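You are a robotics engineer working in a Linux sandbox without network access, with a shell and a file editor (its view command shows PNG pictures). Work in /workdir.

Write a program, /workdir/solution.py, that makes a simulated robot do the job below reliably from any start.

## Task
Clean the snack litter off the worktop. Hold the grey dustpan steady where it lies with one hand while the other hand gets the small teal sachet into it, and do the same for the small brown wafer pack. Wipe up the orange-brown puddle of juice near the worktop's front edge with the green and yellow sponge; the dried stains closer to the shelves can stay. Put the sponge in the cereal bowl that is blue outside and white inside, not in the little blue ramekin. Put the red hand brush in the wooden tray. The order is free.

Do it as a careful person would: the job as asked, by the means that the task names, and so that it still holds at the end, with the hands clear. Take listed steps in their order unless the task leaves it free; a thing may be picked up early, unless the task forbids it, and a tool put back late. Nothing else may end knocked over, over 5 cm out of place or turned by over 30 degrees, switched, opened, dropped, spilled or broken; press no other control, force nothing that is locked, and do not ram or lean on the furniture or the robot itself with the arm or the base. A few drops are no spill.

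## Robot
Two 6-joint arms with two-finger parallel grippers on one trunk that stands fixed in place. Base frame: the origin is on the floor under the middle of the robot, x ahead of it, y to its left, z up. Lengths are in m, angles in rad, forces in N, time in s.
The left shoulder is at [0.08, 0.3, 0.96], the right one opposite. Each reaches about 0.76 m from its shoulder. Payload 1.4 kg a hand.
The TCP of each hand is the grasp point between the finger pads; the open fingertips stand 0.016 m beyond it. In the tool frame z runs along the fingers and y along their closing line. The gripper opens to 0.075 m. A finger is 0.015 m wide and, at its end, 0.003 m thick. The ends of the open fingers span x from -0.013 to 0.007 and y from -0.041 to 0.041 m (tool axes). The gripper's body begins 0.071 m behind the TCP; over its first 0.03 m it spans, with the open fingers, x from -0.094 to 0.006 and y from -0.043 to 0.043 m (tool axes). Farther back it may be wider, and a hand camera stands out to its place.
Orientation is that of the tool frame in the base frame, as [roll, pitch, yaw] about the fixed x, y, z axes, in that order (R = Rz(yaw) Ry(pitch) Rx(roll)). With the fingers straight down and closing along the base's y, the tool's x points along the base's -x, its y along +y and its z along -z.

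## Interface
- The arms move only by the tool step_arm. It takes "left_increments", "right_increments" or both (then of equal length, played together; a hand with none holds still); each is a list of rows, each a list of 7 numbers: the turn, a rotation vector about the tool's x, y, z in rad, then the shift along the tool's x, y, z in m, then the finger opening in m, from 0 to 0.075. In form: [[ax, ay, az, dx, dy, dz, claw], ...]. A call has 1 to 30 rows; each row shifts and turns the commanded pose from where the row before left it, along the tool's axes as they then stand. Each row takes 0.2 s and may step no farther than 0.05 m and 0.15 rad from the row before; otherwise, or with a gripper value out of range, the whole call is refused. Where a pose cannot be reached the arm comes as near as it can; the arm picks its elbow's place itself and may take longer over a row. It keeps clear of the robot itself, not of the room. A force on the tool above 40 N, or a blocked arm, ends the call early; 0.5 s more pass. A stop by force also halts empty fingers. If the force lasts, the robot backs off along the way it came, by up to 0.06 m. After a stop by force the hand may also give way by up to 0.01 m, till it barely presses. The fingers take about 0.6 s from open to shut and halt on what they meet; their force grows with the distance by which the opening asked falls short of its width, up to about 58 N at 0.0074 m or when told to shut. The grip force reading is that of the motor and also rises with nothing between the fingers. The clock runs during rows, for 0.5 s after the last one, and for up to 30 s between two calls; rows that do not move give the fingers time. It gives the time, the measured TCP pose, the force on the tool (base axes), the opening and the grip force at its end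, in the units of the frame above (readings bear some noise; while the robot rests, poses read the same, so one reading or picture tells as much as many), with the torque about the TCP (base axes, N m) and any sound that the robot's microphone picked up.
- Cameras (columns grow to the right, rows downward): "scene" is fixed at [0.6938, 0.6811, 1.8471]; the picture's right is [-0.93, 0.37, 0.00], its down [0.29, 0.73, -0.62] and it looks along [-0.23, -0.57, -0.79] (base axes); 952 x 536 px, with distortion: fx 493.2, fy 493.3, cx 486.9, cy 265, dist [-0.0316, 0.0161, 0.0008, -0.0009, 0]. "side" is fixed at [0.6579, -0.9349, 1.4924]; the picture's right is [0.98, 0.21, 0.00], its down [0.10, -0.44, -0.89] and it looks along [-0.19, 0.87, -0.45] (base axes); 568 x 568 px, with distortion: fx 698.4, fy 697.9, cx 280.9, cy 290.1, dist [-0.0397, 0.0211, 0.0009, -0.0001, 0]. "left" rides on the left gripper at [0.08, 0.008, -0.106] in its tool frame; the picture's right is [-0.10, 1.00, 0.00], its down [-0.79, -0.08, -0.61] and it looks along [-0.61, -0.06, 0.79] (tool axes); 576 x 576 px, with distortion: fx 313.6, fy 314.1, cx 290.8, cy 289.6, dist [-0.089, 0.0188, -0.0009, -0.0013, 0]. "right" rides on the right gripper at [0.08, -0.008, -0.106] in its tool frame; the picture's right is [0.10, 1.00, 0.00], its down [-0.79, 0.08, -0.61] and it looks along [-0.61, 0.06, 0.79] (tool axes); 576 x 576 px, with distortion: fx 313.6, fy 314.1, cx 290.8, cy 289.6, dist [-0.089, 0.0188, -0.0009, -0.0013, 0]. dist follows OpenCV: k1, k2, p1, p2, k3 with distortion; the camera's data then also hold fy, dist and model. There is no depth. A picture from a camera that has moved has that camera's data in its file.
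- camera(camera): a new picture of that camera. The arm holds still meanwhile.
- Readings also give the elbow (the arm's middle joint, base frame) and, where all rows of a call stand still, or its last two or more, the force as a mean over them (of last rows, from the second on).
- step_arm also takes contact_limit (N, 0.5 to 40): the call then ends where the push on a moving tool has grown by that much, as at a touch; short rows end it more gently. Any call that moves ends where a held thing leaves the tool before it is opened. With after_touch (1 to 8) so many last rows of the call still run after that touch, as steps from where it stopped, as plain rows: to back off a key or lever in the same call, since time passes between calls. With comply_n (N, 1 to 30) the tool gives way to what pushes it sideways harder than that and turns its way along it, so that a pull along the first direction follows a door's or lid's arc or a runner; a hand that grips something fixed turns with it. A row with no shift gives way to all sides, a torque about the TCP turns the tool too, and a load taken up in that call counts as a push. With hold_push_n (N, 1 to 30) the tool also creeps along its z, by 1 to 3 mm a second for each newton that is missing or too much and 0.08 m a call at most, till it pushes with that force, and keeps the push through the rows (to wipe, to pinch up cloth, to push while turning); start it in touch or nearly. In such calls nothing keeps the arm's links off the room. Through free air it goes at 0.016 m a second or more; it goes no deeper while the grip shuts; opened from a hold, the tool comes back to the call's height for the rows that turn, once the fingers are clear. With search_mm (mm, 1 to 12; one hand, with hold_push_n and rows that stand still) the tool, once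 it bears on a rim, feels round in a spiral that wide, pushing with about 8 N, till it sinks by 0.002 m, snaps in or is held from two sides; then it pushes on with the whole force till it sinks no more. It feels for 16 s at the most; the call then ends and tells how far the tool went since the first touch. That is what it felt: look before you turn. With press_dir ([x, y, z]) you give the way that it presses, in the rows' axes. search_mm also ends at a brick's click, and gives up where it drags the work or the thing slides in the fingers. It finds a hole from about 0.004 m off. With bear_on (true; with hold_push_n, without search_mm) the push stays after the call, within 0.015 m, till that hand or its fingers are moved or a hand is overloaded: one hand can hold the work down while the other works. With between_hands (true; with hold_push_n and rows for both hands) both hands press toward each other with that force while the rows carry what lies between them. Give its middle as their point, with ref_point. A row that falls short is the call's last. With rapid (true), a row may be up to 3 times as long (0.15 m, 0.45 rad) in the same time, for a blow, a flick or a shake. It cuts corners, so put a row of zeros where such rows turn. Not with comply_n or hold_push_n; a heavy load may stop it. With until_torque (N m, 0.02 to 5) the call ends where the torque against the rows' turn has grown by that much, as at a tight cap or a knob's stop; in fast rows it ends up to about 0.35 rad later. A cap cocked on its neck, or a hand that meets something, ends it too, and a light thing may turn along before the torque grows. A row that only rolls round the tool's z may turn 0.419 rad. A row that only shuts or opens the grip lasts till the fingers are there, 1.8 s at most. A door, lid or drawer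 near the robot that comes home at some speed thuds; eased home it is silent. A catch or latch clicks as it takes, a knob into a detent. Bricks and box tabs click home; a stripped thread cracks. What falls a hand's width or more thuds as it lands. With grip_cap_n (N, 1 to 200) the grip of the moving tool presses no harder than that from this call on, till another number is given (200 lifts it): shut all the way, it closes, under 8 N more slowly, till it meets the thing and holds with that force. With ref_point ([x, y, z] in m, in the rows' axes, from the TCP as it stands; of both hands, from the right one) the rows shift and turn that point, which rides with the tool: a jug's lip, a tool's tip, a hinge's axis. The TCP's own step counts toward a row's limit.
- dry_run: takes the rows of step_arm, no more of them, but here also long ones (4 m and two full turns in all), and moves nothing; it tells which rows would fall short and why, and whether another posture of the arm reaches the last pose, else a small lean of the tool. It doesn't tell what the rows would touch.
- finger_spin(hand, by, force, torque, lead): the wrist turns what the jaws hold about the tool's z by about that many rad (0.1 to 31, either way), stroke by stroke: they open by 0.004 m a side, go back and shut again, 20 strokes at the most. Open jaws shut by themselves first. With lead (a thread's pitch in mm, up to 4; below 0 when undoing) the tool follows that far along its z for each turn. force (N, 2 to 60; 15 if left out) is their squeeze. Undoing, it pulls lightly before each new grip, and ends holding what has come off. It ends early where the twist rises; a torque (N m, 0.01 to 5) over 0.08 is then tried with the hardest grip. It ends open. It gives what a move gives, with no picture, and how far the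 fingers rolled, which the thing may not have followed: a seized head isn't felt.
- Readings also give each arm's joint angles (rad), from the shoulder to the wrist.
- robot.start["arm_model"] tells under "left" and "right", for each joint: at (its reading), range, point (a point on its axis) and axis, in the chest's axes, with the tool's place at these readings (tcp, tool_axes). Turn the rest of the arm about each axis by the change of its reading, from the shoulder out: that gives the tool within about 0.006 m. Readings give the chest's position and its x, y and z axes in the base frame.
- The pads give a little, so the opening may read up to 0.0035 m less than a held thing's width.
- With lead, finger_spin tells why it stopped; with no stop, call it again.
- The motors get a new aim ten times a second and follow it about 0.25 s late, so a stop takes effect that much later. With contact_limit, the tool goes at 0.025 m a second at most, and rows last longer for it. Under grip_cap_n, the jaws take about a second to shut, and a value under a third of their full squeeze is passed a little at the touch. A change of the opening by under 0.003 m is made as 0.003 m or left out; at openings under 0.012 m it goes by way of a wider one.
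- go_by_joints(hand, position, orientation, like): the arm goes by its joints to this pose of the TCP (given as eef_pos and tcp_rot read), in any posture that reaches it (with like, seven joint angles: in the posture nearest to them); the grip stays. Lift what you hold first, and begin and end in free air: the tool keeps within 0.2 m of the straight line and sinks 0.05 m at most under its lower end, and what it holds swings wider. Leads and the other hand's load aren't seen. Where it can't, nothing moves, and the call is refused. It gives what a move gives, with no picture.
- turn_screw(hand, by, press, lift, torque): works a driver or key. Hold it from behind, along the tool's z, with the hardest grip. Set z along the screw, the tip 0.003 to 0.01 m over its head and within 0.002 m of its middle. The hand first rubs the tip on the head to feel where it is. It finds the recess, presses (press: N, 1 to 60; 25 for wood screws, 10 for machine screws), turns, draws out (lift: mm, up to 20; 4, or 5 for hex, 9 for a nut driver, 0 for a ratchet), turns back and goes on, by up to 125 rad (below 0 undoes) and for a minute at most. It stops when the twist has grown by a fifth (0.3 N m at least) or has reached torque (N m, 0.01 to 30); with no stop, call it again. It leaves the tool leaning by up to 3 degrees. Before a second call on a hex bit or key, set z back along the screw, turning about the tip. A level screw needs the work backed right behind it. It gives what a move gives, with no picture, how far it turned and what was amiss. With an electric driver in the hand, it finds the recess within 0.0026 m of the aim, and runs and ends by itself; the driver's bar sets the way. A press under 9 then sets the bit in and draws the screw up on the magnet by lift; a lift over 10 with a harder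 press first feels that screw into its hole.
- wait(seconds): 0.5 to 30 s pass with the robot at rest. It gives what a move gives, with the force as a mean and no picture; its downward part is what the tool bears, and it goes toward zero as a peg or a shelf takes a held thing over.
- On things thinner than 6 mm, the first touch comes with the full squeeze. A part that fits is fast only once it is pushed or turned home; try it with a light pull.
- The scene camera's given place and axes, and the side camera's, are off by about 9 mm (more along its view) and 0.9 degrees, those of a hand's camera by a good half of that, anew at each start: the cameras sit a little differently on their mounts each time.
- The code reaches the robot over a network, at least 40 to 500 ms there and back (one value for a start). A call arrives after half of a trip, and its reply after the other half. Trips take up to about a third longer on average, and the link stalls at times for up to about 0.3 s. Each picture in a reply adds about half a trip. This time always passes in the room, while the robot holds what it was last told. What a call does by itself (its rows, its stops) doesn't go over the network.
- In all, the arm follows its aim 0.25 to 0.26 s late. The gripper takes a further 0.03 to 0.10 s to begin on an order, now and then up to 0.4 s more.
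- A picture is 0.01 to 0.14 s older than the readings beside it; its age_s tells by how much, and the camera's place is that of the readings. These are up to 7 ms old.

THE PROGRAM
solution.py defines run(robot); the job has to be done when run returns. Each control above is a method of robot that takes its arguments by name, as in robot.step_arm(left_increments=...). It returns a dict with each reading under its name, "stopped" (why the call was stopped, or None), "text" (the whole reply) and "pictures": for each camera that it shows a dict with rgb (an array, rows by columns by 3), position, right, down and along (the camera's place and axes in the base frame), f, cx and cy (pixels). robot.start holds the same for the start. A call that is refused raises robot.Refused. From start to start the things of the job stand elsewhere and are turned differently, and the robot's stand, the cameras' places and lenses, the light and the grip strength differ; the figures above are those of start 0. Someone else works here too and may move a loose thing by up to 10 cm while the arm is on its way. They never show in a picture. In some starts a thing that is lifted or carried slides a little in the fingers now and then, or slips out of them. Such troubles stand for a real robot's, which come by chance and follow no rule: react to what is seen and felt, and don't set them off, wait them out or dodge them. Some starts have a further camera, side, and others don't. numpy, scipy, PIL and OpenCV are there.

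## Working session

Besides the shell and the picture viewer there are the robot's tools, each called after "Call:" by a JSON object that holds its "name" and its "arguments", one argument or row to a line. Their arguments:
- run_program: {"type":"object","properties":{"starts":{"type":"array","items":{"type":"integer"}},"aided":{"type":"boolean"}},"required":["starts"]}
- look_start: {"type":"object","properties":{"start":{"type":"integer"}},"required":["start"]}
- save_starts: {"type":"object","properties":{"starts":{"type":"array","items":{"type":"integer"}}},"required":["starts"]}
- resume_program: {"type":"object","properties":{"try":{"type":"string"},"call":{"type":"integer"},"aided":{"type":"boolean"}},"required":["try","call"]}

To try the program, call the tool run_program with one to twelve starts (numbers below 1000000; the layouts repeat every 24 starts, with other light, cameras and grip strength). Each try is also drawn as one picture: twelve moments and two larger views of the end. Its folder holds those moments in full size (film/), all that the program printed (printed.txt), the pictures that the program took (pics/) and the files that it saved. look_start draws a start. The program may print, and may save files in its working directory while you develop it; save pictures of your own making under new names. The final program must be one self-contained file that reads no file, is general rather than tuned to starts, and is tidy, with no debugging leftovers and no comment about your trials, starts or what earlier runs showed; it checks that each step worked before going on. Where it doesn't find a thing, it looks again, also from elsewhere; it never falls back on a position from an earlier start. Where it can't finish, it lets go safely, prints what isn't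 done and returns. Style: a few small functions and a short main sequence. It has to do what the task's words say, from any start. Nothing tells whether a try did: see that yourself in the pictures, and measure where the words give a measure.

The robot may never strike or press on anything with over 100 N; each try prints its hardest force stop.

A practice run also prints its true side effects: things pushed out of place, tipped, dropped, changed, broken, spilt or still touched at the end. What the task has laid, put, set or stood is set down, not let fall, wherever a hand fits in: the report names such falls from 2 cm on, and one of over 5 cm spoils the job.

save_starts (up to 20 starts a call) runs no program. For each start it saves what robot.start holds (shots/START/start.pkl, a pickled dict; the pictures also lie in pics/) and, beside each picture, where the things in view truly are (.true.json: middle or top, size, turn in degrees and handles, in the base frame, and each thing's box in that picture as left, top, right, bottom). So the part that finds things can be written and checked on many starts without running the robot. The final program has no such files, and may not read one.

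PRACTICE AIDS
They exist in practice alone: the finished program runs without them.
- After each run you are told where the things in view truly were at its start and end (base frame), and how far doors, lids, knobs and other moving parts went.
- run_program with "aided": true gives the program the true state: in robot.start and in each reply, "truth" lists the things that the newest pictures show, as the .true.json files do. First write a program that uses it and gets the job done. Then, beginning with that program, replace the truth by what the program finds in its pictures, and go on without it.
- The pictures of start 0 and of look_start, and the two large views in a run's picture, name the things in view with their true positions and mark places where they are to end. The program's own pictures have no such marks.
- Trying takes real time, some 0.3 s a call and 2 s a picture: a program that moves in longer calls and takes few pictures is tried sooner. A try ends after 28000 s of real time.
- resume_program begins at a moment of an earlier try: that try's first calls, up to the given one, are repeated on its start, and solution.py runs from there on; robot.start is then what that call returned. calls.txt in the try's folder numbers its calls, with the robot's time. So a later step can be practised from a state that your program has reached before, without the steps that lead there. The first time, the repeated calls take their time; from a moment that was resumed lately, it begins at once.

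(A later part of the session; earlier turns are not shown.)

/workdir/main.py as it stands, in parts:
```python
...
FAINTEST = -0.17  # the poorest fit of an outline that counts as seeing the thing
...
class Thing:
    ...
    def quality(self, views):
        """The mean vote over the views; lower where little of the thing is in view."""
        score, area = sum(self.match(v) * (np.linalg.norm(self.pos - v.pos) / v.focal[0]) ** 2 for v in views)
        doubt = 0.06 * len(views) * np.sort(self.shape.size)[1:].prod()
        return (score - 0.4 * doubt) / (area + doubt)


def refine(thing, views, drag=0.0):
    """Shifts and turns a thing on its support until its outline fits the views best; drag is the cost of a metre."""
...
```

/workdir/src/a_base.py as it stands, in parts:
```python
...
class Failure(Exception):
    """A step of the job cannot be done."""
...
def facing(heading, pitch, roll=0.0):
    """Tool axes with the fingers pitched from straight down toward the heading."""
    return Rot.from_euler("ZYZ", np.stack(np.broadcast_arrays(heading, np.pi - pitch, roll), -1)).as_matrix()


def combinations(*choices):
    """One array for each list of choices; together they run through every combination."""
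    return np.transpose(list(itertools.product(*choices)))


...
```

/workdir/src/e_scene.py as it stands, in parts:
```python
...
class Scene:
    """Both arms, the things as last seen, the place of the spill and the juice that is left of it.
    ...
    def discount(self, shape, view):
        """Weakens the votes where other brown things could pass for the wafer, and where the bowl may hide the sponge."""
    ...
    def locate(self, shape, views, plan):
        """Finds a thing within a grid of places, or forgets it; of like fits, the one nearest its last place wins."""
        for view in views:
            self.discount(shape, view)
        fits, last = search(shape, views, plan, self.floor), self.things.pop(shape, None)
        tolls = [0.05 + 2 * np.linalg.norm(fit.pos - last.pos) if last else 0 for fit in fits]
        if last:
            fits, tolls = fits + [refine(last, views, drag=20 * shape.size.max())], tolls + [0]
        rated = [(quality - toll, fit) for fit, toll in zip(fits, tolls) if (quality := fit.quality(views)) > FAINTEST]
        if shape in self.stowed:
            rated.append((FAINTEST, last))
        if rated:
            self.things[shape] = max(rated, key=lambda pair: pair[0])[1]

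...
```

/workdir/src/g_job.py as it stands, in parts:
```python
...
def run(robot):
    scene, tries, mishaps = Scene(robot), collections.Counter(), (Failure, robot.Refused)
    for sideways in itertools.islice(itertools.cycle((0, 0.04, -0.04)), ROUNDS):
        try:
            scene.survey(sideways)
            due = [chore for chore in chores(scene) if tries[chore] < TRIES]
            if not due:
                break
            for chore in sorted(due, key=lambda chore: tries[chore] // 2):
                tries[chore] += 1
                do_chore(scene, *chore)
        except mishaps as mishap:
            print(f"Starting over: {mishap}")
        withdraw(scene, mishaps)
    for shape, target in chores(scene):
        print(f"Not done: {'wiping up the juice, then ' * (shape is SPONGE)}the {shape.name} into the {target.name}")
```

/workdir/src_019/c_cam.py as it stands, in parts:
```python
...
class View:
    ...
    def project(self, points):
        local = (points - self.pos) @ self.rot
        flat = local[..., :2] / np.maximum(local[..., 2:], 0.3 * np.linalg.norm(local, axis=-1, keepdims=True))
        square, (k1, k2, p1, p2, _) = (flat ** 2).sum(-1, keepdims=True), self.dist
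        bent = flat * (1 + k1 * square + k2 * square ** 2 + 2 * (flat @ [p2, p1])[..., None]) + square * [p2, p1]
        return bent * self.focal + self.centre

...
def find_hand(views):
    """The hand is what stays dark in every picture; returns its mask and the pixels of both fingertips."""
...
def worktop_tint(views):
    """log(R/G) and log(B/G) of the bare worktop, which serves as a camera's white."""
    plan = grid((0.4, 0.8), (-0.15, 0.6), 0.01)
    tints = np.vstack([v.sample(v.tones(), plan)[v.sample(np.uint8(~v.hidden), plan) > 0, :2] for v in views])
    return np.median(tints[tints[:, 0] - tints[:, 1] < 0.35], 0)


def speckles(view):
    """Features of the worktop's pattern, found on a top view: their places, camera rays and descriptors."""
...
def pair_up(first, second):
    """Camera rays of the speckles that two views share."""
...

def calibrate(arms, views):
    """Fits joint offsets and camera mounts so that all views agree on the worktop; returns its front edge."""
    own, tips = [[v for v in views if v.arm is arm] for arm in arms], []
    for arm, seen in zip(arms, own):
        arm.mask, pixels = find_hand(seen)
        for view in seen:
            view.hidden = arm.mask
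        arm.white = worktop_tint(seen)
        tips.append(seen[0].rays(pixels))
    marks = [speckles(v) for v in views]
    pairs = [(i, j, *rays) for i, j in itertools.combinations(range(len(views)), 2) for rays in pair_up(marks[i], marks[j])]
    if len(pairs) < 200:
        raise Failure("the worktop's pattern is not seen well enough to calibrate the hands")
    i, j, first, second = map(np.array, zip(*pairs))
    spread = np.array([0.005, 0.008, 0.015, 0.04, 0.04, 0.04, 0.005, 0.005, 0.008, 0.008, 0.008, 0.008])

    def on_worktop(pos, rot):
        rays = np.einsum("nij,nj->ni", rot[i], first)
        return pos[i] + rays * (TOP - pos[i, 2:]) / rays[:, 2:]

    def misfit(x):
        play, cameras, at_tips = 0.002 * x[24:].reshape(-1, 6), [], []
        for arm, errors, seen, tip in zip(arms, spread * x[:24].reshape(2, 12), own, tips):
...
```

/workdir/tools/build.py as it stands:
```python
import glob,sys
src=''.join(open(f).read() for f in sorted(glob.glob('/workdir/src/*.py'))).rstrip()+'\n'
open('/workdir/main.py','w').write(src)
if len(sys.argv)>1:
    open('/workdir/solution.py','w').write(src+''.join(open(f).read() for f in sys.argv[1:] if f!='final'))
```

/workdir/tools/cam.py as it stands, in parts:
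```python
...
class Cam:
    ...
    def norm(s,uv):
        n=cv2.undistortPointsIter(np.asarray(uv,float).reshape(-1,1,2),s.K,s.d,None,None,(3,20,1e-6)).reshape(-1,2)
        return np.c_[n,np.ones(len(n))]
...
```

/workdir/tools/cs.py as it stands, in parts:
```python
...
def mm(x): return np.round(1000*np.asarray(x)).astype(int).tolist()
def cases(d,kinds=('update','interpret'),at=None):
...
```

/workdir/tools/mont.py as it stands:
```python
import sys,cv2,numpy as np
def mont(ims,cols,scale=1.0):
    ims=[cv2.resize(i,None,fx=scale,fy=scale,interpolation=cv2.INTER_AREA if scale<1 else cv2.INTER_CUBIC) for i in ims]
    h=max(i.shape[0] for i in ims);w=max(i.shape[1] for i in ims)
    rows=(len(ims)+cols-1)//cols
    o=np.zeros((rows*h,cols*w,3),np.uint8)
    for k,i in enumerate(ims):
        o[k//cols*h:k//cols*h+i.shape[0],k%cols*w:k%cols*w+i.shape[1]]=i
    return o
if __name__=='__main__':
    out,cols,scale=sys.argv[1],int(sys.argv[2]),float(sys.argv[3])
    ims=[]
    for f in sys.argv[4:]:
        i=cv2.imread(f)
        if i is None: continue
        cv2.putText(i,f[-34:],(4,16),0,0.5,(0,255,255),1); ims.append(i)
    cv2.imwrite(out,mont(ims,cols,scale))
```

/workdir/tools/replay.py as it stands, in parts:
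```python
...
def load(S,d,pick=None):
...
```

```bash
cd /workdir; python3 - <<'E'
import json,glob,re,numpy as np
f=glob.glob('shots/1/pics/*scene.true.json');j=json.load(open(f[0]));print(str(j)[:300])
names={'tray':'wooden tray','stpan':'dustpan','brush':'hand brush','bowl':'cereal bowl','ponge':'sponge','achet':'mint sachet','pack':'wafer pack'}
for d in sorted(glob.glob('runs/0[12]*_start*')):
    try: l=next(x for x in open(d+'/trace.txt') if ' survey ' in x)
    except Exception: continue
    s=int(d.split('start')[1])%24;T={}
    for f in glob.glob(f'shots/{s}/pics/*.true.json'):
        j=json.load(open(f));j=j if isinstance(j,list) else j.get('things',j)
        for t in (j if isinstance(j,list) else [dict(v,name=k) for k,v in j.items()]):
            if 'middle' in t and not (t['name']=='cereal bowl' and t['middle'][1]<0): T[t['name']]=np.array(t['middle'][:2])*1000
    D={k:np.array([int(a),int(b)])-T[names[k]] for k,a,b in re.findall(r'(\w+)\[(-?\d+), (-?\d+)\]',l) if k in names and names[k] in T}
    m=np.median(list(D.values()),0);o={k:(v-m).round().tolist() for k,v in D.items() if np.linalg.norm(v-m)>22}
    if o or len(D)<7: print(d,len(D),o)
E
```

```text
{'time_s': 0.0, 'things': [{'name': 'dustpan', 'centre': [0.542, 0.05, 0.912], 'size': [0.343, 0.245, 0.064], 'yaw': 0.0, 'tilt': 0, 'foot_top_z': [0.88, 0.944], 'handles': [[0.423, 0.05, 0.929]], 'box': [390, 213, 528, 302]}, {'name': 'mint sachet', 'centre': [0.544, 0.303, 0.913], 'size': [0.032, 
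runs/011_start0 0 {}
runs/012_start0 0 {}
runs/013_start1 0 {}
runs/013_start8 0 {}
runs/014_start25 0 {}
runs/014_start26 0 {}
runs/014_start27 0 {}
runs/014_start28 0 {}
runs/014_start29 0 {}
runs/014_start30 0 {}
runs/018_start24 0 {}
runs/018_start25 0 {}
runs/018_start27 0 {}
runs/018_start28 0 {}
runs/018_start30 0 {}
runs/018_start32 0 {}
runs/019_start31 0 {}
runs/019_start33 0 {}
runs/019_start34 0 {}
runs/019_start35 0 {}
runs/019_start36 0 {}
runs/019_start37 0 {}
runs/020_start38 0 {}
runs/020_start39 0 {}
runs/020_start40 0 {}
runs/020_start41 0 {}
runs/020_start42 0 {}
runs/020_start43 0 {}
runs/020_start44 0 {}
runs/020_start45 0 {}
runs/020_start46 0 {}
runs/020_start47 0 {}
runs/021_start26 0 {}
runs/021_start29 0 {}
runs/021_start33 0 {}
runs/021_start45 0 {}
runs/022_start25 0 {}
runs/022_start27 0 {}
runs/022_start28 0 {}
runs/022_start32 0 {}
numpy/_core/fromnumeric.py:3860: RuntimeWarning: Mean of empty slice.
  return _methods._mean(a, axis=axis, dtype=dtype,
numpy/_core/_methods.py:144: RuntimeWarning: invalid value encountered in scalar divide
  ret = ret.dtype.type(ret / rcount)
```

```bash
cd /workdir; python3 - <<'E'
import json,glob,re,numpy as np
names={'tray':'wooden tray','stpan':'dustpan','brush':'hand brush','bowl':'cereal bowl','ponge':'sponge','achet':'mint sachet','pack':'wafer pack'}
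n=0
for d in sorted(glob.glob('runs/0[12]*_start*')):
    try: l=next(x for x in open(d+'/trace.txt') if ' survey ' in x)
    except Exception: continue
    s=int(d.split('start')[1])%24;T={}
    for f in glob.glob(f'shots/{s}/pics/*.true.json'):
        for t in json.load(open(f))['things']:
            if 'centre' in t and not (t['name']=='cereal bowl' and t['centre'][1]<0): T[t['name']]=np.array(t['centre'][:2])*1000
    D={k:np.array([int(a),int(b)])-T[names[k]] for k,a,b in re.findall(r'(\w+)\[(-?\d+), (-?\d+)\]',l) if k in names and names[k] in T}
    if not D: continue
    n+=1;m=np.median(list(D.values()),0);o={k:(v-m).round().tolist() for k,v in D.items() if np.linalg.norm(v-m)>22}
    if o or len(D)<7: print(d,len(D),o)
print(n)
E
grep -l MOVED runs/01[4-9]*/trace.txt runs/020*/trace.txt | xargs grep MOVED | cut -c1-130
```

```text
runs/020_start38 7 {'tray': [23.0, 0.0]}
40
runs/014_start25/trace.txt:95 see teal sachet MOVED [625, -17, 892] d [59, 11] y-83 q-0.32/0.31 LY
runs/014_start27/trace.txt:54 see hand brush MOVED [524, -535, 909] d [-8, -44] y140 q-0.22/-0.01 LY
runs/014_start27/trace.txt:95 see teal sachet MOVED [532, -200, 892] d [11, -36] y157 q-0.19/0.38 LY
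runs/014_start28/trace.txt:179 see teal sachet MOVED [668, 18, 892] d [-19, -22] y-179 q-0.43/0.30 LY
runs/014_start28/trace.txt:207 see wafer pack MOVED [734, 65, 895] d [46, 25] y132 q-0.34/0.08 LY
runs/014_start28/trace.txt:251 see sponge MOVED [751, 360, 911] d [37, 22] y-2 q0.29/0.50 LY
runs/014_start28/trace.txt:395 see dustpan MOVED [674, 6, 912] d [5, 27] y-1 q0.12/0.24 
runs/014_start29/trace.txt:92 see wafer pack MOVED [621, -58, 895] d [68, 7] y-71 q-0.35/0.25 LY
runs/018_start25/trace.txt:205 see sponge MOVED [737, 365, 918] d [21, -1] y-1 q0.52/0.71 
runs/018_start25/trace.txt:239 see wafer pack MOVED [527, 7, 930] d [-15, 20] y58 q-0.29/-0.06 
runs/018_start27/trace.txt:51 see hand brush MOVED [536, -552, 907] d [4, -60] y12 q-0.22/0.13 LY
runs/018_start27/trace.txt:179 see wafer pack MOVED [488, -165, 930] d [-9, -18] y-6 q-0.12/0.24 
runs/018_start30/trace.txt:50 see hand brush MOVED [551, -401, 907] d [-4, -60] y-4 q-0.13/0.26 LY
runs/018_start32/trace.txt:52 see hand brush MOVED [639, -331, 929] d [45, 5] y1 q0.28/0.47 
runs/018_start32/trace.txt:56 see dustpan MOVED [654, 26, 912] d [-2, 20] y1 q0.39/0.48 
runs/019_start33/trace.txt:110 see wafer pack MOVED [579, -33, 895] d [47, 20] y129 q-0.34/0.21 LY
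runs/020_start44/trace.txt:110 see wafer pack MOVED [541, 38, 895] d [35, 18] y-36 q-0.23/0.39 LY
runs/020_start45/trace.txt:53 see hand brush MOVED [627, -256, 907] d [31, 11] y-46 q0.04/0.28 LY
runs/020_start47/trace.txt:148 see sponge MOVED [719, 372, 911] d [24, -7] y-148 q0.22/0.36 LY
```

```bash
cd /workdir; python3 - <<'E'
p='src/e_scene.py';s=open(p).read()
old=s[s.index('        tolls = [0.05 + 2'):s.index('        if shape in self.stowed:')]
new='''        offers = [(fit, 0.05 + 2 * np.linalg.norm(fit.pos - last.pos) if last else 0) for fit in fits]
        if last:
            offers.append((refine(last, views, drag=20 * shape.size.max()), 0))
        if last and len(views) > 1:
            offers.append((refine(last, views), 0.08))
        rated = [(quality - toll, fit) for fit, toll in offers if (quality := fit.quality(views)) > FAINTEST]
'''
s=s.replace(old,new);open(p,'w').write(s)
E
python3 tools/build.py; export OMP_NUM_THREADS=1; cat > /tmp/st2.py <<'E'
import sys;sys.path[:0]=['/workdir/tools']
from cs import *
for d in sys.argv[1:]:
    first=True
    for n,kind,shape,sc,views in cases(d):
        if len(views)<2: continue
        for sh in ([shape] if shape else list(sc.things)):
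            last=sc.things[sh]
            for v in views: sc.discount(sh,v)
            a,b=S.refine(last,views,drag=20*sh.size.max()),S.refine(last,views)
            qa,qb=a.quality(views),b.quality(views)
            if qb-.08>qa and qb>S.FAINTEST: print(d[5:],n,kind[:3],sh.name,mm(a.pos-last.pos)[:2],f'{qa:.2f}',mm(b.pos-last.pos)[:2],f'{qb:.2f}',flush=True)
E
timeout 560 python3 /tmp/st2.py runs/019_* runs/018_start32 runs/018_start25 > /tmp/a.txt & timeout 560 python3 /tmp/st2.py runs/020_* > /tmp/b.txt; wait; cat /tmp/a.txt /tmp/b.txt
```

```text
018_start32 52 upd hand brush [0, 1] 0.29 [46, 7] 0.47
018_start32 129 int dustpan [0, 0] 0.40 [1, -45] 0.56
```

```bash
cd /workdir; awk 'length>120{print FILENAME":"FNR": "length": "$0}' src/*.py; python3 -m pyflakes main.py 2>&1 | head; python3 -m pycodestyle --version 2>&1 | head -1; grep -n "#" main.py | cut -c1-150
```

```text
src/c_cam.py:38: 124:         mask = cv2.fillConvexPoly(np.zeros(self.rgb.shape[:2], np.uint8), cv2.convexHull(np.int32(self.project(points))), 1)
src/c_cam.py:102: 124:     pairs = [(i, j, *rays) for i, j in itertools.combinations(range(len(views)), 2) for rays in pair_up(marks[i], marks[j])]
src/d_things.py:73: 124:               lying=[((15, 0, 30), 2, 75, 0), ((-45, 0, 60), 2, 50, 4), ((-45, 0, 60), 2, 36, 6), ((-80, 0, 63), 2, 36, 8)])
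src/d_things.py:107: 123:         view.votes[colour] = np.float32(np.clip(strength, np.where(~fits & (chroma > 0.25), -0.2, -0.4), 1) * ~view.hidden)
src/d_things.py:129: 122:         return bool((np.abs((point - self.pos) @ self.rot[:, :2] - self.shape.hollow[:2]) < self.shape.hollow[2:4]).all())
src/e_scene.py:7: 128:     count, labels = cv2.connectedComponents(cv2.morphologyEx(np.uint8(wet > 0.6 * seen + 0.1), cv2.MORPH_OPEN, np.ones((3, 3))))
src/e_scene.py:62: 122:         """Weakens the votes where other brown things could pass for the wafer, and where the bowl may hide the sponge."""
src/e_scene.py:91: 122:             self.juice = sorted((p for p in patches if len(p) > 200 and p[:, 0].mean() > self.edge + 0.025), key=len)[-1:]
src/f_plan.py:66: 122:         rot = Rot.from_euler("ZX", np.c_[np.arctan2(line[1], line[0]) + side + skew, lean]).as_matrix() @ facing(0, pitch)
src/f_plan.py:83: 122:     """Tool poses that rest a held thing on spots as it lay when it was grasped, turned by any yaw and tipped a little."""
src/g_job.py:8: 122:     way, cloud = cKDTree(np.linspace(here[:2], pos[:2], 20)), np.vstack([thing.points for thing in scene.things.values()])
python3.13: No module named pyflakes
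python3.13: No module named pycodestyle
19:FAINTEST = -0.17  # the poorest fit of an outline that counts as seeing the thing
20:DROPS = 20  # so many 2 mm cells of juice are only a few drops
24:# x, y, z, heading, pitch and roll of the poses from which each hand views the worktop
59:# ---------------------------------------------------------------- arms
210:# ---------------------------------------------------------------- cameras
340:# ---------------------------------------------------------------- things
342:# hue range (degrees) and chroma range in the plane of log(R/G) and log(B/G), with the worktop as white
425:# each shape with the stretch of the worktop (y) on which it is looked for
529:# ---------------------------------------------------------------- what is known of the worktop
627:# ---------------------------------------------------------------- choosing poses
752:# ---------------------------------------------------------------- handling
851:# ---------------------------------------------------------------- the job
```

```bash
cd /workdir; cp -r src src_022; python3 - <<'E'
def sub(p,*pairs):
    s=open(p).read()
    for a,b in pairs:
        assert s.count(a)==1,(p,a,s.count(a));s=s.replace(a,b)
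    open(p,'w').write(s)
sub('src/a_base.py',("}\n\n\nGrasp =","}\n\nGrasp ="))
sub('src/c_cam.py',
("""        mask = cv2.fillConvexPoly(np.zeros(self.rgb.shape[:2], np.uint8), cv2.convexHull(np.int32(self.project(points))), 1)
""","""        hull = cv2.convexHull(np.int32(self.project(points)))
        mask = cv2.fillConvexPoly(np.zeros(self.rgb.shape[:2], np.uint8), hull, 1)
"""),
('''def calibrate(arms, views):
    """Fits joint offsets and camera mounts so that all views agree on the worktop; returns its front edge."""
    own, tips = [[v for v in views if v.arm is arm] for arm in arms], []
    for arm, seen in zip(arms, own):
        arm.mask, pixels = find_hand(seen)
        for view in seen:
            view.hidden = arm.mask
        arm.white = worktop_tint(seen)
        tips.append(seen[0].rays(pixels))
    marks = [speckles(v) for v in views]
    pairs = [(i, j, *rays) for i, j in itertools.combinations(range(len(views)), 2) for rays in pair_up(marks[i], marks[j])]
    if len(pairs) < 200:
        raise Failure("the worktop's pattern is not seen well enough to calibrate the hands")
    i, j, first, second = map(np.array, zip(*pairs))
''','''def shared_speckles(views):
    """For each speckle that two views share: the numbers of the views and its ray in each."""
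    marks = [speckles(v) for v in views]
    pairs = [(i, j, *rays) for i, j in itertools.combinations(range(len(views)), 2)
             for rays in pair_up(marks[i], marks[j])]
    if len(pairs) < 200:
        raise Failure("the worktop's pattern is not seen well enough to calibrate the hands")
    return map(np.array, zip(*pairs))


def set_up_camera(arm, views):
    """Learns what the hand hides from its camera and the camera's white; returns the rays of the fingertips."""
    arm.mask, tips = find_hand(views)
    for view in views:
        view.hidden = arm.mask
    arm.white = worktop_tint(views)
    return views[0].rays(tips)


def calibrate(arms, views):
    """Fits joint offsets and camera mounts so that all views agree on the worktop; returns its front edge."""
    own = [[v for v in views if v.arm is arm] for arm in arms]
    tips = [set_up_camera(arm, seen) for arm, seen in zip(arms, own)]
    i, j, first, second = shared_speckles(views)
'''))
sub('src/d_things.py',
("lying=[((15, 0, 30), 2, 75, 0), ((-45, 0, 60), 2, 50, 4), ((-45, 0, 60), 2, 36, 6), ((-80, 0, 63), 2, 36, 8)])",
 "lying=[((15, 0, 30), 2, 75, 0), ((-45, 0, 60), 2, 50, 4),\n                     ((-45, 0, 60), 2, 36, 6), ((-80, 0, 63), 2, 36, 8)])"),
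("""        view.votes[colour] = np.float32(np.clip(strength, np.where(~fits & (chroma > 0.25), -0.2, -0.4), 1) * ~view.hidden)
""","""        lowest = np.where(~fits & (chroma > 0.25), -0.2, -0.4)
        view.votes[colour] = np.float32(np.clip(strength, lowest, 1) * ~view.hidden)
"""),
("""        return bool((np.abs((point - self.pos) @ self.rot[:, :2] - self.shape.hollow[:2]) < self.shape.hollow[2:4]).all())
""","""        off_middle = (point - self.pos) @ self.rot[:, :2] - self.shape.hollow[:2]
        return (np.abs(off_middle) < self.shape.hollow[2:4]).all()
"""))
sub('src/e_scene.py',
("""    count, labels = cv2.connectedComponents(cv2.morphologyEx(np.uint8(wet > 0.6 * seen + 0.1), cv2.MORPH_OPEN, np.ones((3, 3))))
""","""    patches = cv2.morphologyEx(np.uint8(wet > 0.6 * seen + 0.1), cv2.MORPH_OPEN, np.ones((3, 3)))
    count, labels = cv2.connectedComponents(patches)
"""),
('"""Weakens the votes where other brown things could pass for the wafer, and where the bowl may hide the sponge."""',
 '"""Weakens the votes where other things could pass for the wafer, and where the bowl may hide the sponge."""'),
("""            self.juice = sorted((p for p in patches if len(p) > 200 and p[:, 0].mean() > self.edge + 0.025), key=len)[-1:]
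""","""            puddles = [patch for patch in patches if len(patch) > 200 and patch[:, 0].mean() > self.edge + 0.025]
            self.juice = sorted(puddles, key=len)[-1:]
"""))
sub('src/f_plan.py',
("""        rot = Rot.from_euler("ZX", np.c_[np.arctan2(line[1], line[0]) + side + skew, lean]).as_matrix() @ facing(0, pitch)
""","""        heading = np.arctan2(line[1], line[0]) + side + skew
        rot = Rot.from_euler("ZX", np.c_[heading, lean]).as_matrix() @ facing(0, pitch)
"""),
('"""Tool poses that rest a held thing on spots as it lay when it was grasped, turned by any yaw and tipped a little."""',
 '"""Tool poses that rest a held thing on spots as it lay when grasped, turned by any yaw and tipped a little."""'))
sub('src/g_job.py',
("""    way, cloud = cKDTree(np.linspace(here[:2], pos[:2], 20)), np.vstack([thing.points for thing in scene.things.values()])
""","""    way = cKDTree(np.linspace(here[:2], pos[:2], 20))
    cloud = np.vstack([thing.points for thing in scene.things.values()])
"""),
("""    scene, tries, mishaps = Scene(robot), collections.Counter(), (Failure, robot.Refused)
""","""    scene, tries = Scene(robot), collections.Counter()
    mishaps = (Failure, robot.Refused, ValueError, cv2.error)
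"""))
E
python3 tools/build.py final; awk 'length>120' solution.py; python3 -c "import solution"; wc solution.py; grep -n -B3 "^# -----" solution.py | grep -c "^[0-9]*-$"; cp solution.py /tmp/final1.py
```

```text
  910  5926 47163 solution.py
14
```

Call:
{"name": "run_program", "arguments": {
  "starts": [96,97,98,99,100,101,102,103,104,105,106,107]
}}

```text
start 96: the program ran to its end; ended at 365 s after 177 calls; force stops 0; side effects: none; picture: runs/023_start96/film.png
truly, at the start (base frame, m): dustpan middle [0.542, 0.05, 0.912], turned 0.0 degrees; mint sachet middle [0.44, 0.212, 0.913], turned -101.0 degrees; wafer pack middle [0.757, 0.257, 0.927], turned -99.0 degrees; sponge middle [0.457, 0.441, 0.896]; cereal bowl middle [0.648, 0.385, 0.914], turned -84.0 degrees; hand brush middle [0.507, -0.133, 0.919], turned 176.0 degrees; wooden tray middle [0.585, -0.33, 0.911], turned 0.0 degrees; flour scoop middle [0.48, -0.6, 0.901], turned -70.0 degrees; kitchen scale tare button middle [0.664, 0.535, 0.899], slid to -0.0 (shut 0.0, open 0.002)
truly, at the end (base frame, m): dustpan middle [0.543, 0.048, 0.912], turned 1.0 degrees; mint sachet middle [0.559, 0.096, 0.916]; wafer pack middle [0.537, 0.022, 0.929]; sponge middle [0.653, 0.386, 0.921], turned -165.0 degrees; cereal bowl middle [0.648, 0.385, 0.914], turned -84.0 degrees; hand brush middle [0.587, -0.331, 0.928], turned 176.0 degrees; wooden tray middle [0.585, -0.33, 0.911], turned 0.0 degrees; flour scoop middle [0.48, -0.6, 0.901], turned -70.0 degrees; kitchen scale tare button middle [0.664, 0.535, 0.899], slid to -0.0 (shut 0.0, open 0.002)
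truly, parts that move: kitchen scale tare button slides from 0 (shut) to 2 (open) mm: -0 at the start, -0 to -0 on the way, -0 at the end; dial turns from 0 (shut) to 355 (open) degrees: 0 at the start, 0 to 0 on the way, 0 at the end; middle pantry counter cupboard door turns from 0 (shut) to 94 (open) degrees: 0 at the start, 0 to 0 on the way, 0 at the end

start 97: the program ran to its end; ended at 616 s after 276 calls; force stops 0; side effects: none; picture: runs/023_start97/film.png
truly, at the start (base frame, m): dustpan middle [0.542, 0.05, 0.912], turned 0.0 degrees; mint sachet middle [0.544, 0.303, 0.913], turned -40.0 degrees; wafer pack middle [0.762, 0.218, 0.927], turned 119.0 degrees; sponge middle [0.404, 0.453, 0.896]; cereal bowl middle [0.693, 0.386, 0.914], turned -171.0 degrees; hand brush middle [0.479, -0.125, 0.919], turned 0.0 degrees; wooden tray middle [0.585, -0.33, 0.911], turned 0.0 degrees; flour scoop middle [0.48, -0.6, 0.901], turned -70.0 degrees; kitchen scale tare button middle [0.664, 0.535, 0.899], slid to -0.0 (shut 0.0, open 0.002)
truly, at the end (base frame, m): dustpan middle [0.545, 0.048, 0.912], turned 0.0 degrees; mint sachet middle [0.564, 0.092, 0.916]; wafer pack middle [0.559, 0.009, 0.929]; sponge middle [0.7, 0.388, 0.922], turned 3.0 degrees; cereal bowl middle [0.693, 0.386, 0.914], turned -171.0 degrees; hand brush middle [0.548, -0.338, 0.928], turned 0.0 degrees; wooden tray middle [0.585, -0.33, 0.911], turned 0.0 degrees; flour scoop middle [0.48, -0.6, 0.901], turned -70.0 degrees; kitchen scale tare button middle [0.664, 0.535, 0.899], slid to -0.0 (shut 0.0, open 0.002); jar lid middle [0.7, -0.58, 0.972], turned -90.0 degrees
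truly, parts that move: kitchen scale tare button slides from 0 (shut) to 2 (open) mm: -0 at the start, -0 to -0 on the way, -0 at the end; top right pantry counter drawer slides from 0 (shut) to 705 (open) mm: 0 at the start, 0 to 0 on the way, 0 at the end; dial turns from 0 (shut) to 355 (open) degrees: 0 at the start, 0 to 0 on the way, 0 at the end; second right pantry counter drawer slides from 0 (shut) to 705 (open) mm: 0 at the start, 0 to 0 on the way, 0 at the end; left pantry counter cupboard door turns from 0 (shut) to 94 (open) degrees: 0 at the start, 0 to 0 on the way, 0 at the end; middle pantry counter cupboard door turns from 0 (shut) to 94 (open) degrees: 0 at the start, 0 to 0 on the way, 0 at the end
Starting over: the left hand is held up on its way down
Starting over: the left hand is held up on its way down

start 98: the program ran to its end; ended at 374 s after 175 calls; force stops 0; side effects: none; picture: runs/023_start98/film.png
truly, at the start (base frame, m): dustpan middle [0.492, 0.0, 0.912], turned 0.0 degrees; mint sachet middle [0.482, 0.225, 0.913], turned -77.0 degrees; wafer pack middle [0.488, 0.173, 0.927], turned 21.0 degrees; sponge middle [0.368, 0.484, 0.896]; cereal bowl middle [0.614, 0.32, 0.914], turned -84.0 degrees; hand brush middle [0.596, -0.176, 0.919], turned -175.0 degrees; wooden tray middle [0.535, -0.38, 0.911], turned 0.0 degrees; flour scoop middle [0.43, -0.65, 0.901], turned -70.0 degrees; kitchen scale tare button middle [0.614, 0.485, 0.899], slid to -0.0 (shut 0.0, open 0.002)
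truly, at the end (base frame, m): dustpan middle [0.493, -0.001, 0.912], turned 0.0 degrees; mint sachet middle [0.513, 0.004, 0.916]; wafer pack middle [0.513, -0.045, 0.929]; sponge middle [0.62, 0.321, 0.921], turned -171.0 degrees; cereal bowl middle [0.614, 0.32, 0.914], turned -84.0 degrees; hand brush middle [0.543, -0.386, 0.928], turned -175.0 degrees; wooden tray middle [0.535, -0.38, 0.911], turned 0.0 degrees; flour scoop middle [0.43, -0.65, 0.901], turned -70.0 degrees; kitchen scale tare button middle [0.614, 0.485, 0.899], slid to -0.0 (shut 0.0, open 0.002); ramekin middle [0.47, 0.71, 0.903], turned -90.0 degrees; jar lid middle [0.65, -0.63, 0.972], turned -90.0 degrees; popping corn jar middle [0.65, -0.63, 0.927], turned -90.0 degrees
truly, parts that move: kitchen scale tare button slides from 0 (shut) to 2 (open) mm: -0 at the start, -0 to -0 on the way, -0 at the end; dial turns from 0 (shut) to 355 (open) degrees: 0 at the start, 0 to 0 on the way, 0 at the end

start 99: the program ran to its end; ended at 358 s after 176 calls; force stops 0; side effects: none; picture: runs/023_start99/film.png
truly, at the start (base frame, m): dustpan middle [0.504, -0.09, 0.912], turned -3.0 degrees; mint sachet middle [0.592, 0.133, 0.913], turned -158.0 degrees; wafer pack middle [0.669, 0.138, 0.927], turned 52.0 degrees; sponge middle [0.427, 0.41, 0.896]; cereal bowl middle [0.55, 0.24, 0.914], turned -90.0 degrees; hand brush middle [0.604, -0.278, 0.919], turned -173.0 degrees; wooden tray middle [0.535, -0.48, 0.911], turned 0.0 degrees; kitchen scale tare button middle [0.614, 0.385, 0.899], slid to -0.0 (shut 0.0, open 0.002); flour scoop middle [0.43, -0.75, 0.901], turned -70.0 degrees; ramekin middle [0.47, 0.61, 0.903], turned -90.0 degrees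; kitchen scale middle [0.7, 0.44, 0.889], turned -90.0 degrees
truly, at the end (base frame, m): dustpan middle [0.505, -0.092, 0.912], turned -2.0 degrees; mint sachet middle [0.529, -0.059, 0.916]; wafer pack middle [0.492, -0.129, 0.929]; sponge middle [0.553, 0.24, 0.921], turned -34.0 degrees; cereal bowl middle [0.55, 0.241, 0.914], turned -89.0 degrees; hand brush middle [0.538, -0.485, 0.928], turned -175.0 degrees; wooden tray middle [0.535, -0.48, 0.911], turned 0.0 degrees; ramekin middle [0.47, 0.61, 0.903], turned -90.0 degrees; kitchen scale tare button middle [0.614, 0.385, 0.899], slid to -0.0 (shut 0.0, open 0.002); flour scoop middle [0.43, -0.75, 0.901], turned -70.0 degrees; ramekin middle [0.6, 0.62, 0.903], turned -90.0 degrees
truly, parts that move: kitchen scale tare button slides from 0 (shut) to 2 (open) mm: -0 at the start, -0 to -0 on the way, -0 at the end; nut mill crank turns from 0 (shut) to 360 (open) degrees: 0 at the start, 0 to 0 on the way, 0 at the end; dial turns from 0 (shut) to 355 (open) degrees: 0 at the start, 0 to 0 on the way, 0 at the end; left pantry counter cupboard door turns from 0 (shut) to 94 (open) degrees: 0 at the start, 0 to 0 on the way, 0 at the end; middle pantry counter cupboard door turns from 0 (shut) to 94 (open) degrees: 0 at the start, 0 to 0 on the way, 0 at the end

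start 100: the program ran to its end; ended at 388 s after 179 calls; force stops 0; side effects: none; picture: runs/023_start100/film.png
truly, at the start (base frame, m): dustpan middle [0.652, -0.005, 0.912], turned 3.0 degrees; mint sachet middle [0.56, 0.222, 0.913], turned 117.0 degrees; wafer pack middle [0.655, 0.198, 0.927], turned -137.0 degrees; sponge middle [0.536, 0.37, 0.896]; cereal bowl middle [0.687, 0.346, 0.914], turned 8.0 degrees; hand brush middle [0.479, -0.175, 0.919], turned 0.0 degrees; wooden tray middle [0.585, -0.38, 0.911], turned 0.0 degrees; flour scoop middle [0.48, -0.65, 0.901], turned -70.0 degrees
truly, at the end (base frame, m): dustpan middle [0.654, -0.008, 0.912], turned 3.0 degrees; mint sachet middle [0.699, 0.062, 0.891]; wafer pack middle [0.64, 0.007, 0.897]; sponge middle [0.701, 0.341, 0.926], turned 175.0 degrees; cereal bowl middle [0.687, 0.346, 0.914], turned 8.0 degrees; hand brush middle [0.547, -0.381, 0.928], turned 0.0 degrees; wooden tray middle [0.585, -0.38, 0.911], turned 0.0 degrees; flour scoop middle [0.48, -0.65, 0.901], turned -70.0 degrees; ramekin middle [0.52, 0.71, 0.903], turned -90.0 degrees; kitchen scale tare button middle [0.664, 0.485, 0.899], slid to -0.0 (shut 0.0, open 0.002)
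truly, parts that move: kitchen scale tare button slides from 0 (shut) to 2 (open) mm: -0 at the start, -0 to -0 on the way, -0 at the end; dial turns from 0 (shut) to 355 (open) degrees: 0 at the start, 0 to 0 on the way, 0 at the end

start 101: the program ran to its end; ended at 353 s after 175 calls; force stops 0; side effects: none; picture: runs/023_start101/film.png
truly, at the start (base frame, m): dustpan middle [0.542, 0.0, 0.912], turned 0.0 degrees; mint sachet middle [0.575, 0.171, 0.913], turned -168.0 degrees; wafer pack middle [0.519, 0.226, 0.927], turned -174.0 degrees; sponge middle [0.479, 0.512, 0.896]; cereal bowl middle [0.683, 0.333, 0.914], turned -141.0 degrees; hand brush middle [0.479, -0.175, 0.919], turned 0.0 degrees; wooden tray middle [0.585, -0.38, 0.911], turned 0.0 degrees; flour scoop middle [0.48, -0.65, 0.901], turned -70.0 degrees; kitchen scale tare button middle [0.664, 0.485, 0.899], slid to -0.0 (shut 0.0, open 0.002)
truly, at the end (base frame, m): dustpan middle [0.542, -0.001, 0.912], turned 0.0 degrees; mint sachet middle [0.559, 0.037, 0.916]; wafer pack middle [0.534, -0.053, 0.929]; sponge middle [0.688, 0.333, 0.921], turned 0.0 degrees; cereal bowl middle [0.683, 0.333, 0.914], turned -141.0 degrees; hand brush middle [0.543, -0.383, 0.928], turned 0.0 degrees; wooden tray middle [0.585, -0.38, 0.911], turned 0.0 degrees; flour scoop middle [0.48, -0.65, 0.901], turned -70.0 degrees; kitchen scale tare button middle [0.664, 0.485, 0.899], slid to -0.0 (shut 0.0, open 0.002); ramekin middle [0.52, 0.71, 0.903], turned -90.0 degrees
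truly, parts that move: kitchen scale tare button slides from 0 (shut) to 2 (open) mm: -0 at the start, -0 to -0 on the way, -0 at the end; dial turns from 0 (shut) to 355 (open) degrees: 0 at the start, 0 to 0 on the way, 0 at the end; nut mill crank turns from 0 (shut) to 360 (open) degrees: 0 at the start, 0 to 0 on the way, 0 at the end; left pantry counter cupboard door turns from 0 (shut) to 94 (open) degrees: 0 at the start, 0 to 0 on the way, 0 at the end; middle pantry counter cupboard door turns from 0 (shut) to 94 (open) degrees: 0 at the start, 0 to 0 on the way, 0 at the end

start 102: the program ran to its end; ended at 405 s after 177 calls; force stops 0; side effects: none; picture: runs/023_start102/film.png
truly, at the start (base frame, m): dustpan middle [0.542, 0.05, 0.912], turned 0.0 degrees; mint sachet middle [0.504, 0.239, 0.913], turned -66.0 degrees; wafer pack middle [0.586, 0.228, 0.927], turned 138.0 degrees; sponge middle [0.418, 0.432, 0.896]; cereal bowl middle [0.712, 0.342, 0.914], turned -178.0 degrees; hand brush middle [0.479, -0.125, 0.919], turned 0.0 degrees; wooden tray middle [0.585, -0.33, 0.911], turned 0.0 degrees; flour scoop middle [0.48, -0.6, 0.901], turned -70.0 degrees
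truly, at the end (base frame, m): dustpan middle [0.543, 0.047, 0.912], turned 1.0 degrees; mint sachet middle [0.562, 0.095, 0.917]; wafer pack middle [0.553, 0.046, 0.93]; sponge middle [0.724, 0.342, 0.924], turned -171.0 degrees; cereal bowl middle [0.712, 0.342, 0.914], turned -178.0 degrees; hand brush middle [0.547, -0.335, 0.928], turned 1.0 degrees; wooden tray middle [0.585, -0.33, 0.911], turned 0.0 degrees; flour scoop middle [0.48, -0.6, 0.901], turned -70.0 degrees; kitchen scale tare button middle [0.664, 0.535, 0.899], slid to -0.0 (shut 0.0, open 0.002)
truly, parts that move: kitchen scale tare button slides from 0 (shut) to 2 (open) mm: -0 at the start, -0 to -0 on the way, -0 at the end; dial turns from 0 (shut) to 355 (open) degrees: 0 at the start, 0 to 0 on the way, 0 at the end; left pantry counter cupboard door turns from 0 (shut) to 94 (open) degrees: 0 at the start, 0 to 0 on the way, 0 at the end

start 103: the program ran to its end; ended at 369 s after 176 calls; force stops 0; side effects: none; picture: runs/023_start103/film.png
truly, at the start (base frame, m): dustpan middle [0.542, 0.0, 0.912], turned 0.0 degrees; mint sachet middle [0.387, 0.149, 0.913], turned -11.0 degrees; wafer pack middle [0.712, 0.173, 0.927], turned 158.0 degrees; sponge middle [0.504, 0.422, 0.896]; cereal bowl middle [0.687, 0.318, 0.914], turned 85.0 degrees; hand brush middle [0.479, -0.175, 0.919], turned 0.0 degrees; wooden tray middle [0.585, -0.38, 0.911], turned 0.0 degrees; flour scoop middle [0.48, -0.65, 0.901], turned -70.0 degrees
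truly, at the end (base frame, m): dustpan middle [0.543, -0.002, 0.912], turned 0.0 degrees; mint sachet middle [0.567, -0.05, 0.916]; wafer pack middle [0.557, 0.042, 0.93]; sponge middle [0.693, 0.32, 0.921], turned 10.0 degrees; cereal bowl middle [0.687, 0.318, 0.914], turned 85.0 degrees; hand brush middle [0.543, -0.383, 0.928], turned -1.0 degrees; wooden tray middle [0.585, -0.38, 0.911], turned 0.0 degrees; flour scoop middle [0.48, -0.65, 0.901], turned -70.0 degrees; kitchen scale tare button middle [0.664, 0.485, 0.899], slid to -0.0 (shut 0.0, open 0.002); ramekin middle [0.52, 0.71, 0.903], turned -90.0 degrees
truly, parts that move: kitchen scale tare button slides from 0 (shut) to 2 (open) mm: -0 at the start, -0 to -0 on the way, -0 at the end; dial turns from 0 (shut) to 355 (open) degrees: 0 at the start, 0 to 0 on the way, 0 at the end

start 104: the program ran to its end; ended at 410 s after 186 calls; force stops 0; side effects: none; picture: runs/023_start104/film.png
truly, at the start (base frame, m): dustpan middle [0.65, 0.014, 0.912], turned 179.0 degrees; mint sachet middle [0.544, 0.175, 0.913], turned -42.0 degrees; wafer pack middle [0.658, 0.226, 0.927], turned -36.0 degrees; sponge middle [0.483, 0.44, 0.896]; cereal bowl middle [0.65, 0.34, 0.914], turned -90.0 degrees; hand brush middle [0.529, -0.175, 0.919], turned 0.0 degrees; wooden tray middle [0.635, -0.38, 0.911], turned 0.0 degrees; flour scoop middle [0.53, -0.65, 0.901], turned -70.0 degrees; kitchen scale tare button middle [0.714, 0.485, 0.899], slid to -0.0 (shut 0.0, open 0.002)
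truly, at the end (base frame, m): dustpan middle [0.651, 0.012, 0.912], turned 179.0 degrees; mint sachet middle [0.648, 0.066, 0.916]; wafer pack middle [0.595, 0.025, 0.93]; sponge middle [0.657, 0.34, 0.921], turned -180.0 degrees; cereal bowl middle [0.65, 0.34, 0.914], turned -90.0 degrees; hand brush middle [0.593, -0.345, 0.928], turned 0.0 degrees; wooden tray middle [0.635, -0.38, 0.911], turned 0.0 degrees; flour scoop middle [0.53, -0.65, 0.901], turned -70.0 degrees
truly, parts that move: kitchen scale tare button slides from 0 (shut) to 2 (open) mm: -0 at the start, -0 to -0 on the way, -0 at the end; dial turns from 0 (shut) to 355 (open) degrees: 0 at the start, 0 to 0 on the way, 0 at the end

start 105: the program ran to its end; ended at 390 s after 175 calls; force stops 0; side effects: none; picture: runs/023_start105/film.png
truly, at the start (base frame, m): dustpan middle [0.542, 0.0, 0.912], turned 0.0 degrees; mint sachet middle [0.525, 0.214, 0.913], turned -9.0 degrees; wafer pack middle [0.577, 0.193, 0.927], turned 131.0 degrees; sponge middle [0.424, 0.427, 0.896]; cereal bowl middle [0.666, 0.332, 0.914], turned 46.0 degrees; hand brush middle [0.579, -0.178, 0.919], turned 178.0 degrees; wooden tray middle [0.585, -0.38, 0.911], turned 0.0 degrees; flour scoop middle [0.48, -0.65, 0.901], turned -70.0 degrees; kitchen scale tare button middle [0.664, 0.485, 0.899], slid to -0.0 (shut 0.0, open 0.002)
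truly, at the end (base frame, m): dustpan middle [0.543, -0.002, 0.912], turned -1.0 degrees; mint sachet middle [0.567, 0.039, 0.916]; wafer pack middle [0.548, -0.051, 0.93]; sponge middle [0.673, 0.334, 0.922], turned -169.0 degrees; cereal bowl middle [0.666, 0.332, 0.914], turned 46.0 degrees; hand brush middle [0.586, -0.381, 0.928], turned 177.0 degrees; wooden tray middle [0.585, -0.38, 0.911], turned 0.0 degrees; flour scoop middle [0.48, -0.65, 0.901], turned -70.0 degrees; kitchen scale tare button middle [0.664, 0.485, 0.899], slid to -0.0 (shut 0.0, open 0.002); ramekin middle [0.52, 0.71, 0.903], turned -90.0 degrees
truly, parts that move: kitchen scale tare button slides from 0 (shut) to 2 (open) mm: -0 at the start, -0 to -0 on the way, -0 at the end; top right pantry counter drawer slides from 0 (shut) to 705 (open) mm: 0 at the start, 0 to 0 on the way, 0 at the end; dial turns from 0 (shut) to 355 (open) degrees: 0 at the start, 0 to 0 on the way, 0 at the end; second right pantry counter drawer slides from 0 (shut) to 705 (open) mm: 0 at the start, 0 to 0 on the way, 0 at the end; middle pantry counter cupboard door turns from 0 (shut) to 94 (open) degrees: 0 at the start, 0 to 0 on the way, 0 at the end; left pantry counter cupboard door turns from 0 (shut) to 94 (open) degrees: 0 at the start, 0 to 0 on the way, 0 at the end

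start 106: the program ran to its end; ended at 384 s after 180 calls; force stops 0; side effects: none; picture: runs/023_start106/film.png
truly, at the start (base frame, m): dustpan middle [0.496, 0.042, 0.912], turned -1.0 degrees; mint sachet middle [0.586, 0.229, 0.913], turned 154.0 degrees; wafer pack middle [0.733, 0.157, 0.927], turned -9.0 degrees; sponge middle [0.421, 0.479, 0.896]; cereal bowl middle [0.6, 0.34, 0.914], turned -90.0 degrees; hand brush middle [0.479, -0.175, 0.919], turned 0.0 degrees; wooden tray middle [0.585, -0.38, 0.911], turned 0.0 degrees; flour scoop middle [0.48, -0.65, 0.901], turned -70.0 degrees
truly, at the end (base frame, m): dustpan middle [0.497, 0.041, 0.912], turned 0.0 degrees; mint sachet middle [0.52, 0.034, 0.916]; wafer pack middle [0.491, -0.009, 0.929]; sponge middle [0.606, 0.344, 0.921], turned -1.0 degrees; cereal bowl middle [0.6, 0.343, 0.914], turned -87.0 degrees; hand brush middle [0.544, -0.382, 0.928], turned -1.0 degrees; wooden tray middle [0.585, -0.38, 0.911], turned 0.0 degrees; flour scoop middle [0.48, -0.65, 0.901], turned -70.0 degrees; kitchen scale tare button middle [0.664, 0.485, 0.899], slid to -0.0 (shut 0.0, open 0.002); ramekin middle [0.52, 0.71, 0.903], turned -90.0 degrees
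truly, parts that move: kitchen scale tare button slides from 0 (shut) to 2 (open) mm: -0 at the start, -0 to -0 on the way, -0 at the end; dial turns from 0 (shut) to 355 (open) degrees: 0 at the start, 0 to 0 on the way, 0 at the end; middle pantry counter cupboard door turns from 0 (shut) to 94 (open) degrees: 0 at the start, 0 to 0 on the way, 0 at the end; left pantry counter cupboard door turns from 0 (shut) to 94 (open) degrees: 0 at the start, 0 to 0 on the way, 0 at the end

start 107: the program ran to its end; ended at 390 s after 179 calls; force stops 0; side effects: none; picture: runs/023_start107/film.png
truly, at the start (base frame, m): dustpan middle [0.542, 0.05, 0.912], turned 0.0 degrees; mint sachet middle [0.52, 0.203, 0.913], turned 134.0 degrees; wafer pack middle [0.75, 0.237, 0.927], turned -157.0 degrees; sponge middle [0.462, 0.556, 0.896]; cereal bowl middle [0.622, 0.377, 0.914], turned 114.0 degrees; hand brush middle [0.479, -0.125, 0.919], turned 0.0 degrees; wooden tray middle [0.585, -0.33, 0.911], turned 0.0 degrees; flour scoop middle [0.48, -0.6, 0.901], turned -70.0 degrees; kitchen scale tare button middle [0.664, 0.535, 0.899], slid to -0.0 (shut 0.0, open 0.002)
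truly, at the end (base frame, m): dustpan middle [0.545, 0.047, 0.912], turned 0.0 degrees; mint sachet middle [0.563, 0.087, 0.917]; wafer pack middle [0.542, 0.002, 0.929]; sponge middle [0.629, 0.378, 0.921]; cereal bowl middle [0.622, 0.377, 0.914], turned 114.0 degrees; hand brush middle [0.548, -0.332, 0.928], turned 0.0 degrees; wooden tray middle [0.585, -0.33, 0.911], turned 0.0 degrees; flour scoop middle [0.48, -0.6, 0.901], turned -70.0 degrees; kitchen scale tare button middle [0.664, 0.535, 0.899], slid to -0.0 (shut 0.0, open 0.002); jar lid middle [0.7, -0.58, 0.972], turned -90.0 degrees
truly, parts that move: kitchen scale tare button slides from 0 (shut) to 2 (open) mm: -0 at the start, -0 to -0 on the way, -0 at the end; dial turns from 0 (shut) to 355 (open) degrees: 0 at the start, 0 to 0 on the way, 0 at the end; middle pantry counter cupboard door turns from 0 (shut) to 94 (open) degrees: 0 at the start, 0 to 0 on the way, 0 at the end
```

```bash
cd /workdir; ls runs/023_start97 runs/023_start97/film | head -40; cat runs/023_start97/calls.txt | cut -c1-130 | sed -n '78,112p'; cat > /tmp/ju2.py <<'E'
import sys,glob,json;sys.path[:0]=['/workdir/tools']
import numpy as np,cv2
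from mont import mont
ims=[]
for d in sys.argv[1:]:
    L=sorted(glob.glob(d+'/pics/*_left.png'))[1:]
    for f in (L[1],L[-5]):
        im=cv2.imread(f)[0:300,88:488].copy();cv2.putText(im,d.split('start')[1]+' '+f[-12:-9],(4,290),0,.8,(0,255,255),2);ims.append(im)
cv2.imwrite('view/a.png',mont(ims,6,.62))
E
python3 /tmp/ju2.py runs/023_start{96,97,98,99,100,101,102,103,104,105,106,107}
```

```text
runs/023_start97:
calls.txt
film
film.png
pics
printed.txt
solution.py

runs/023_start97/film:
00_0s.png
01_26s.png
02_74s.png
03_100s.png
04_129s.png
05_170s.png
06_202s.png
07_258s.png
08_331s.png
09_415s.png
10_517s.png
11_616s.png
78 178.0 s step_arm
79 179.4 s step_arm
80 180.7 s step_arm
81 181.7 s step_arm
82 182.6 s step_arm
83 185.3 s step_arm
84 187.0 s step_arm
85 190.2 s step_arm
86 190.4 s camera
87 193.2 s step_arm
88 193.4 s camera
89 199.7 s step_arm
90 199.9 s camera
91 201.8 s step_arm
92 201.9 s camera
93 207.0 s step_arm
94 208.7 s step_arm
95 210.1 s step_arm
96 211.8 s step_arm
97 213.2 s step_arm
98 219.5 s step_arm
99 222.4 s step_arm
100 224.2 s step_arm
101 230.2 s step_arm
102 232.3 s step_arm
103 232.5 s camera
104 235.2 s step_arm
105 235.4 s camera
106 238.2 s step_arm
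107 238.4 s camera
108 241.3 s step_arm
109 241.5 s camera
110 244.5 s step_arm
111 244.7 s camera
112 249.9 s step_arm
```

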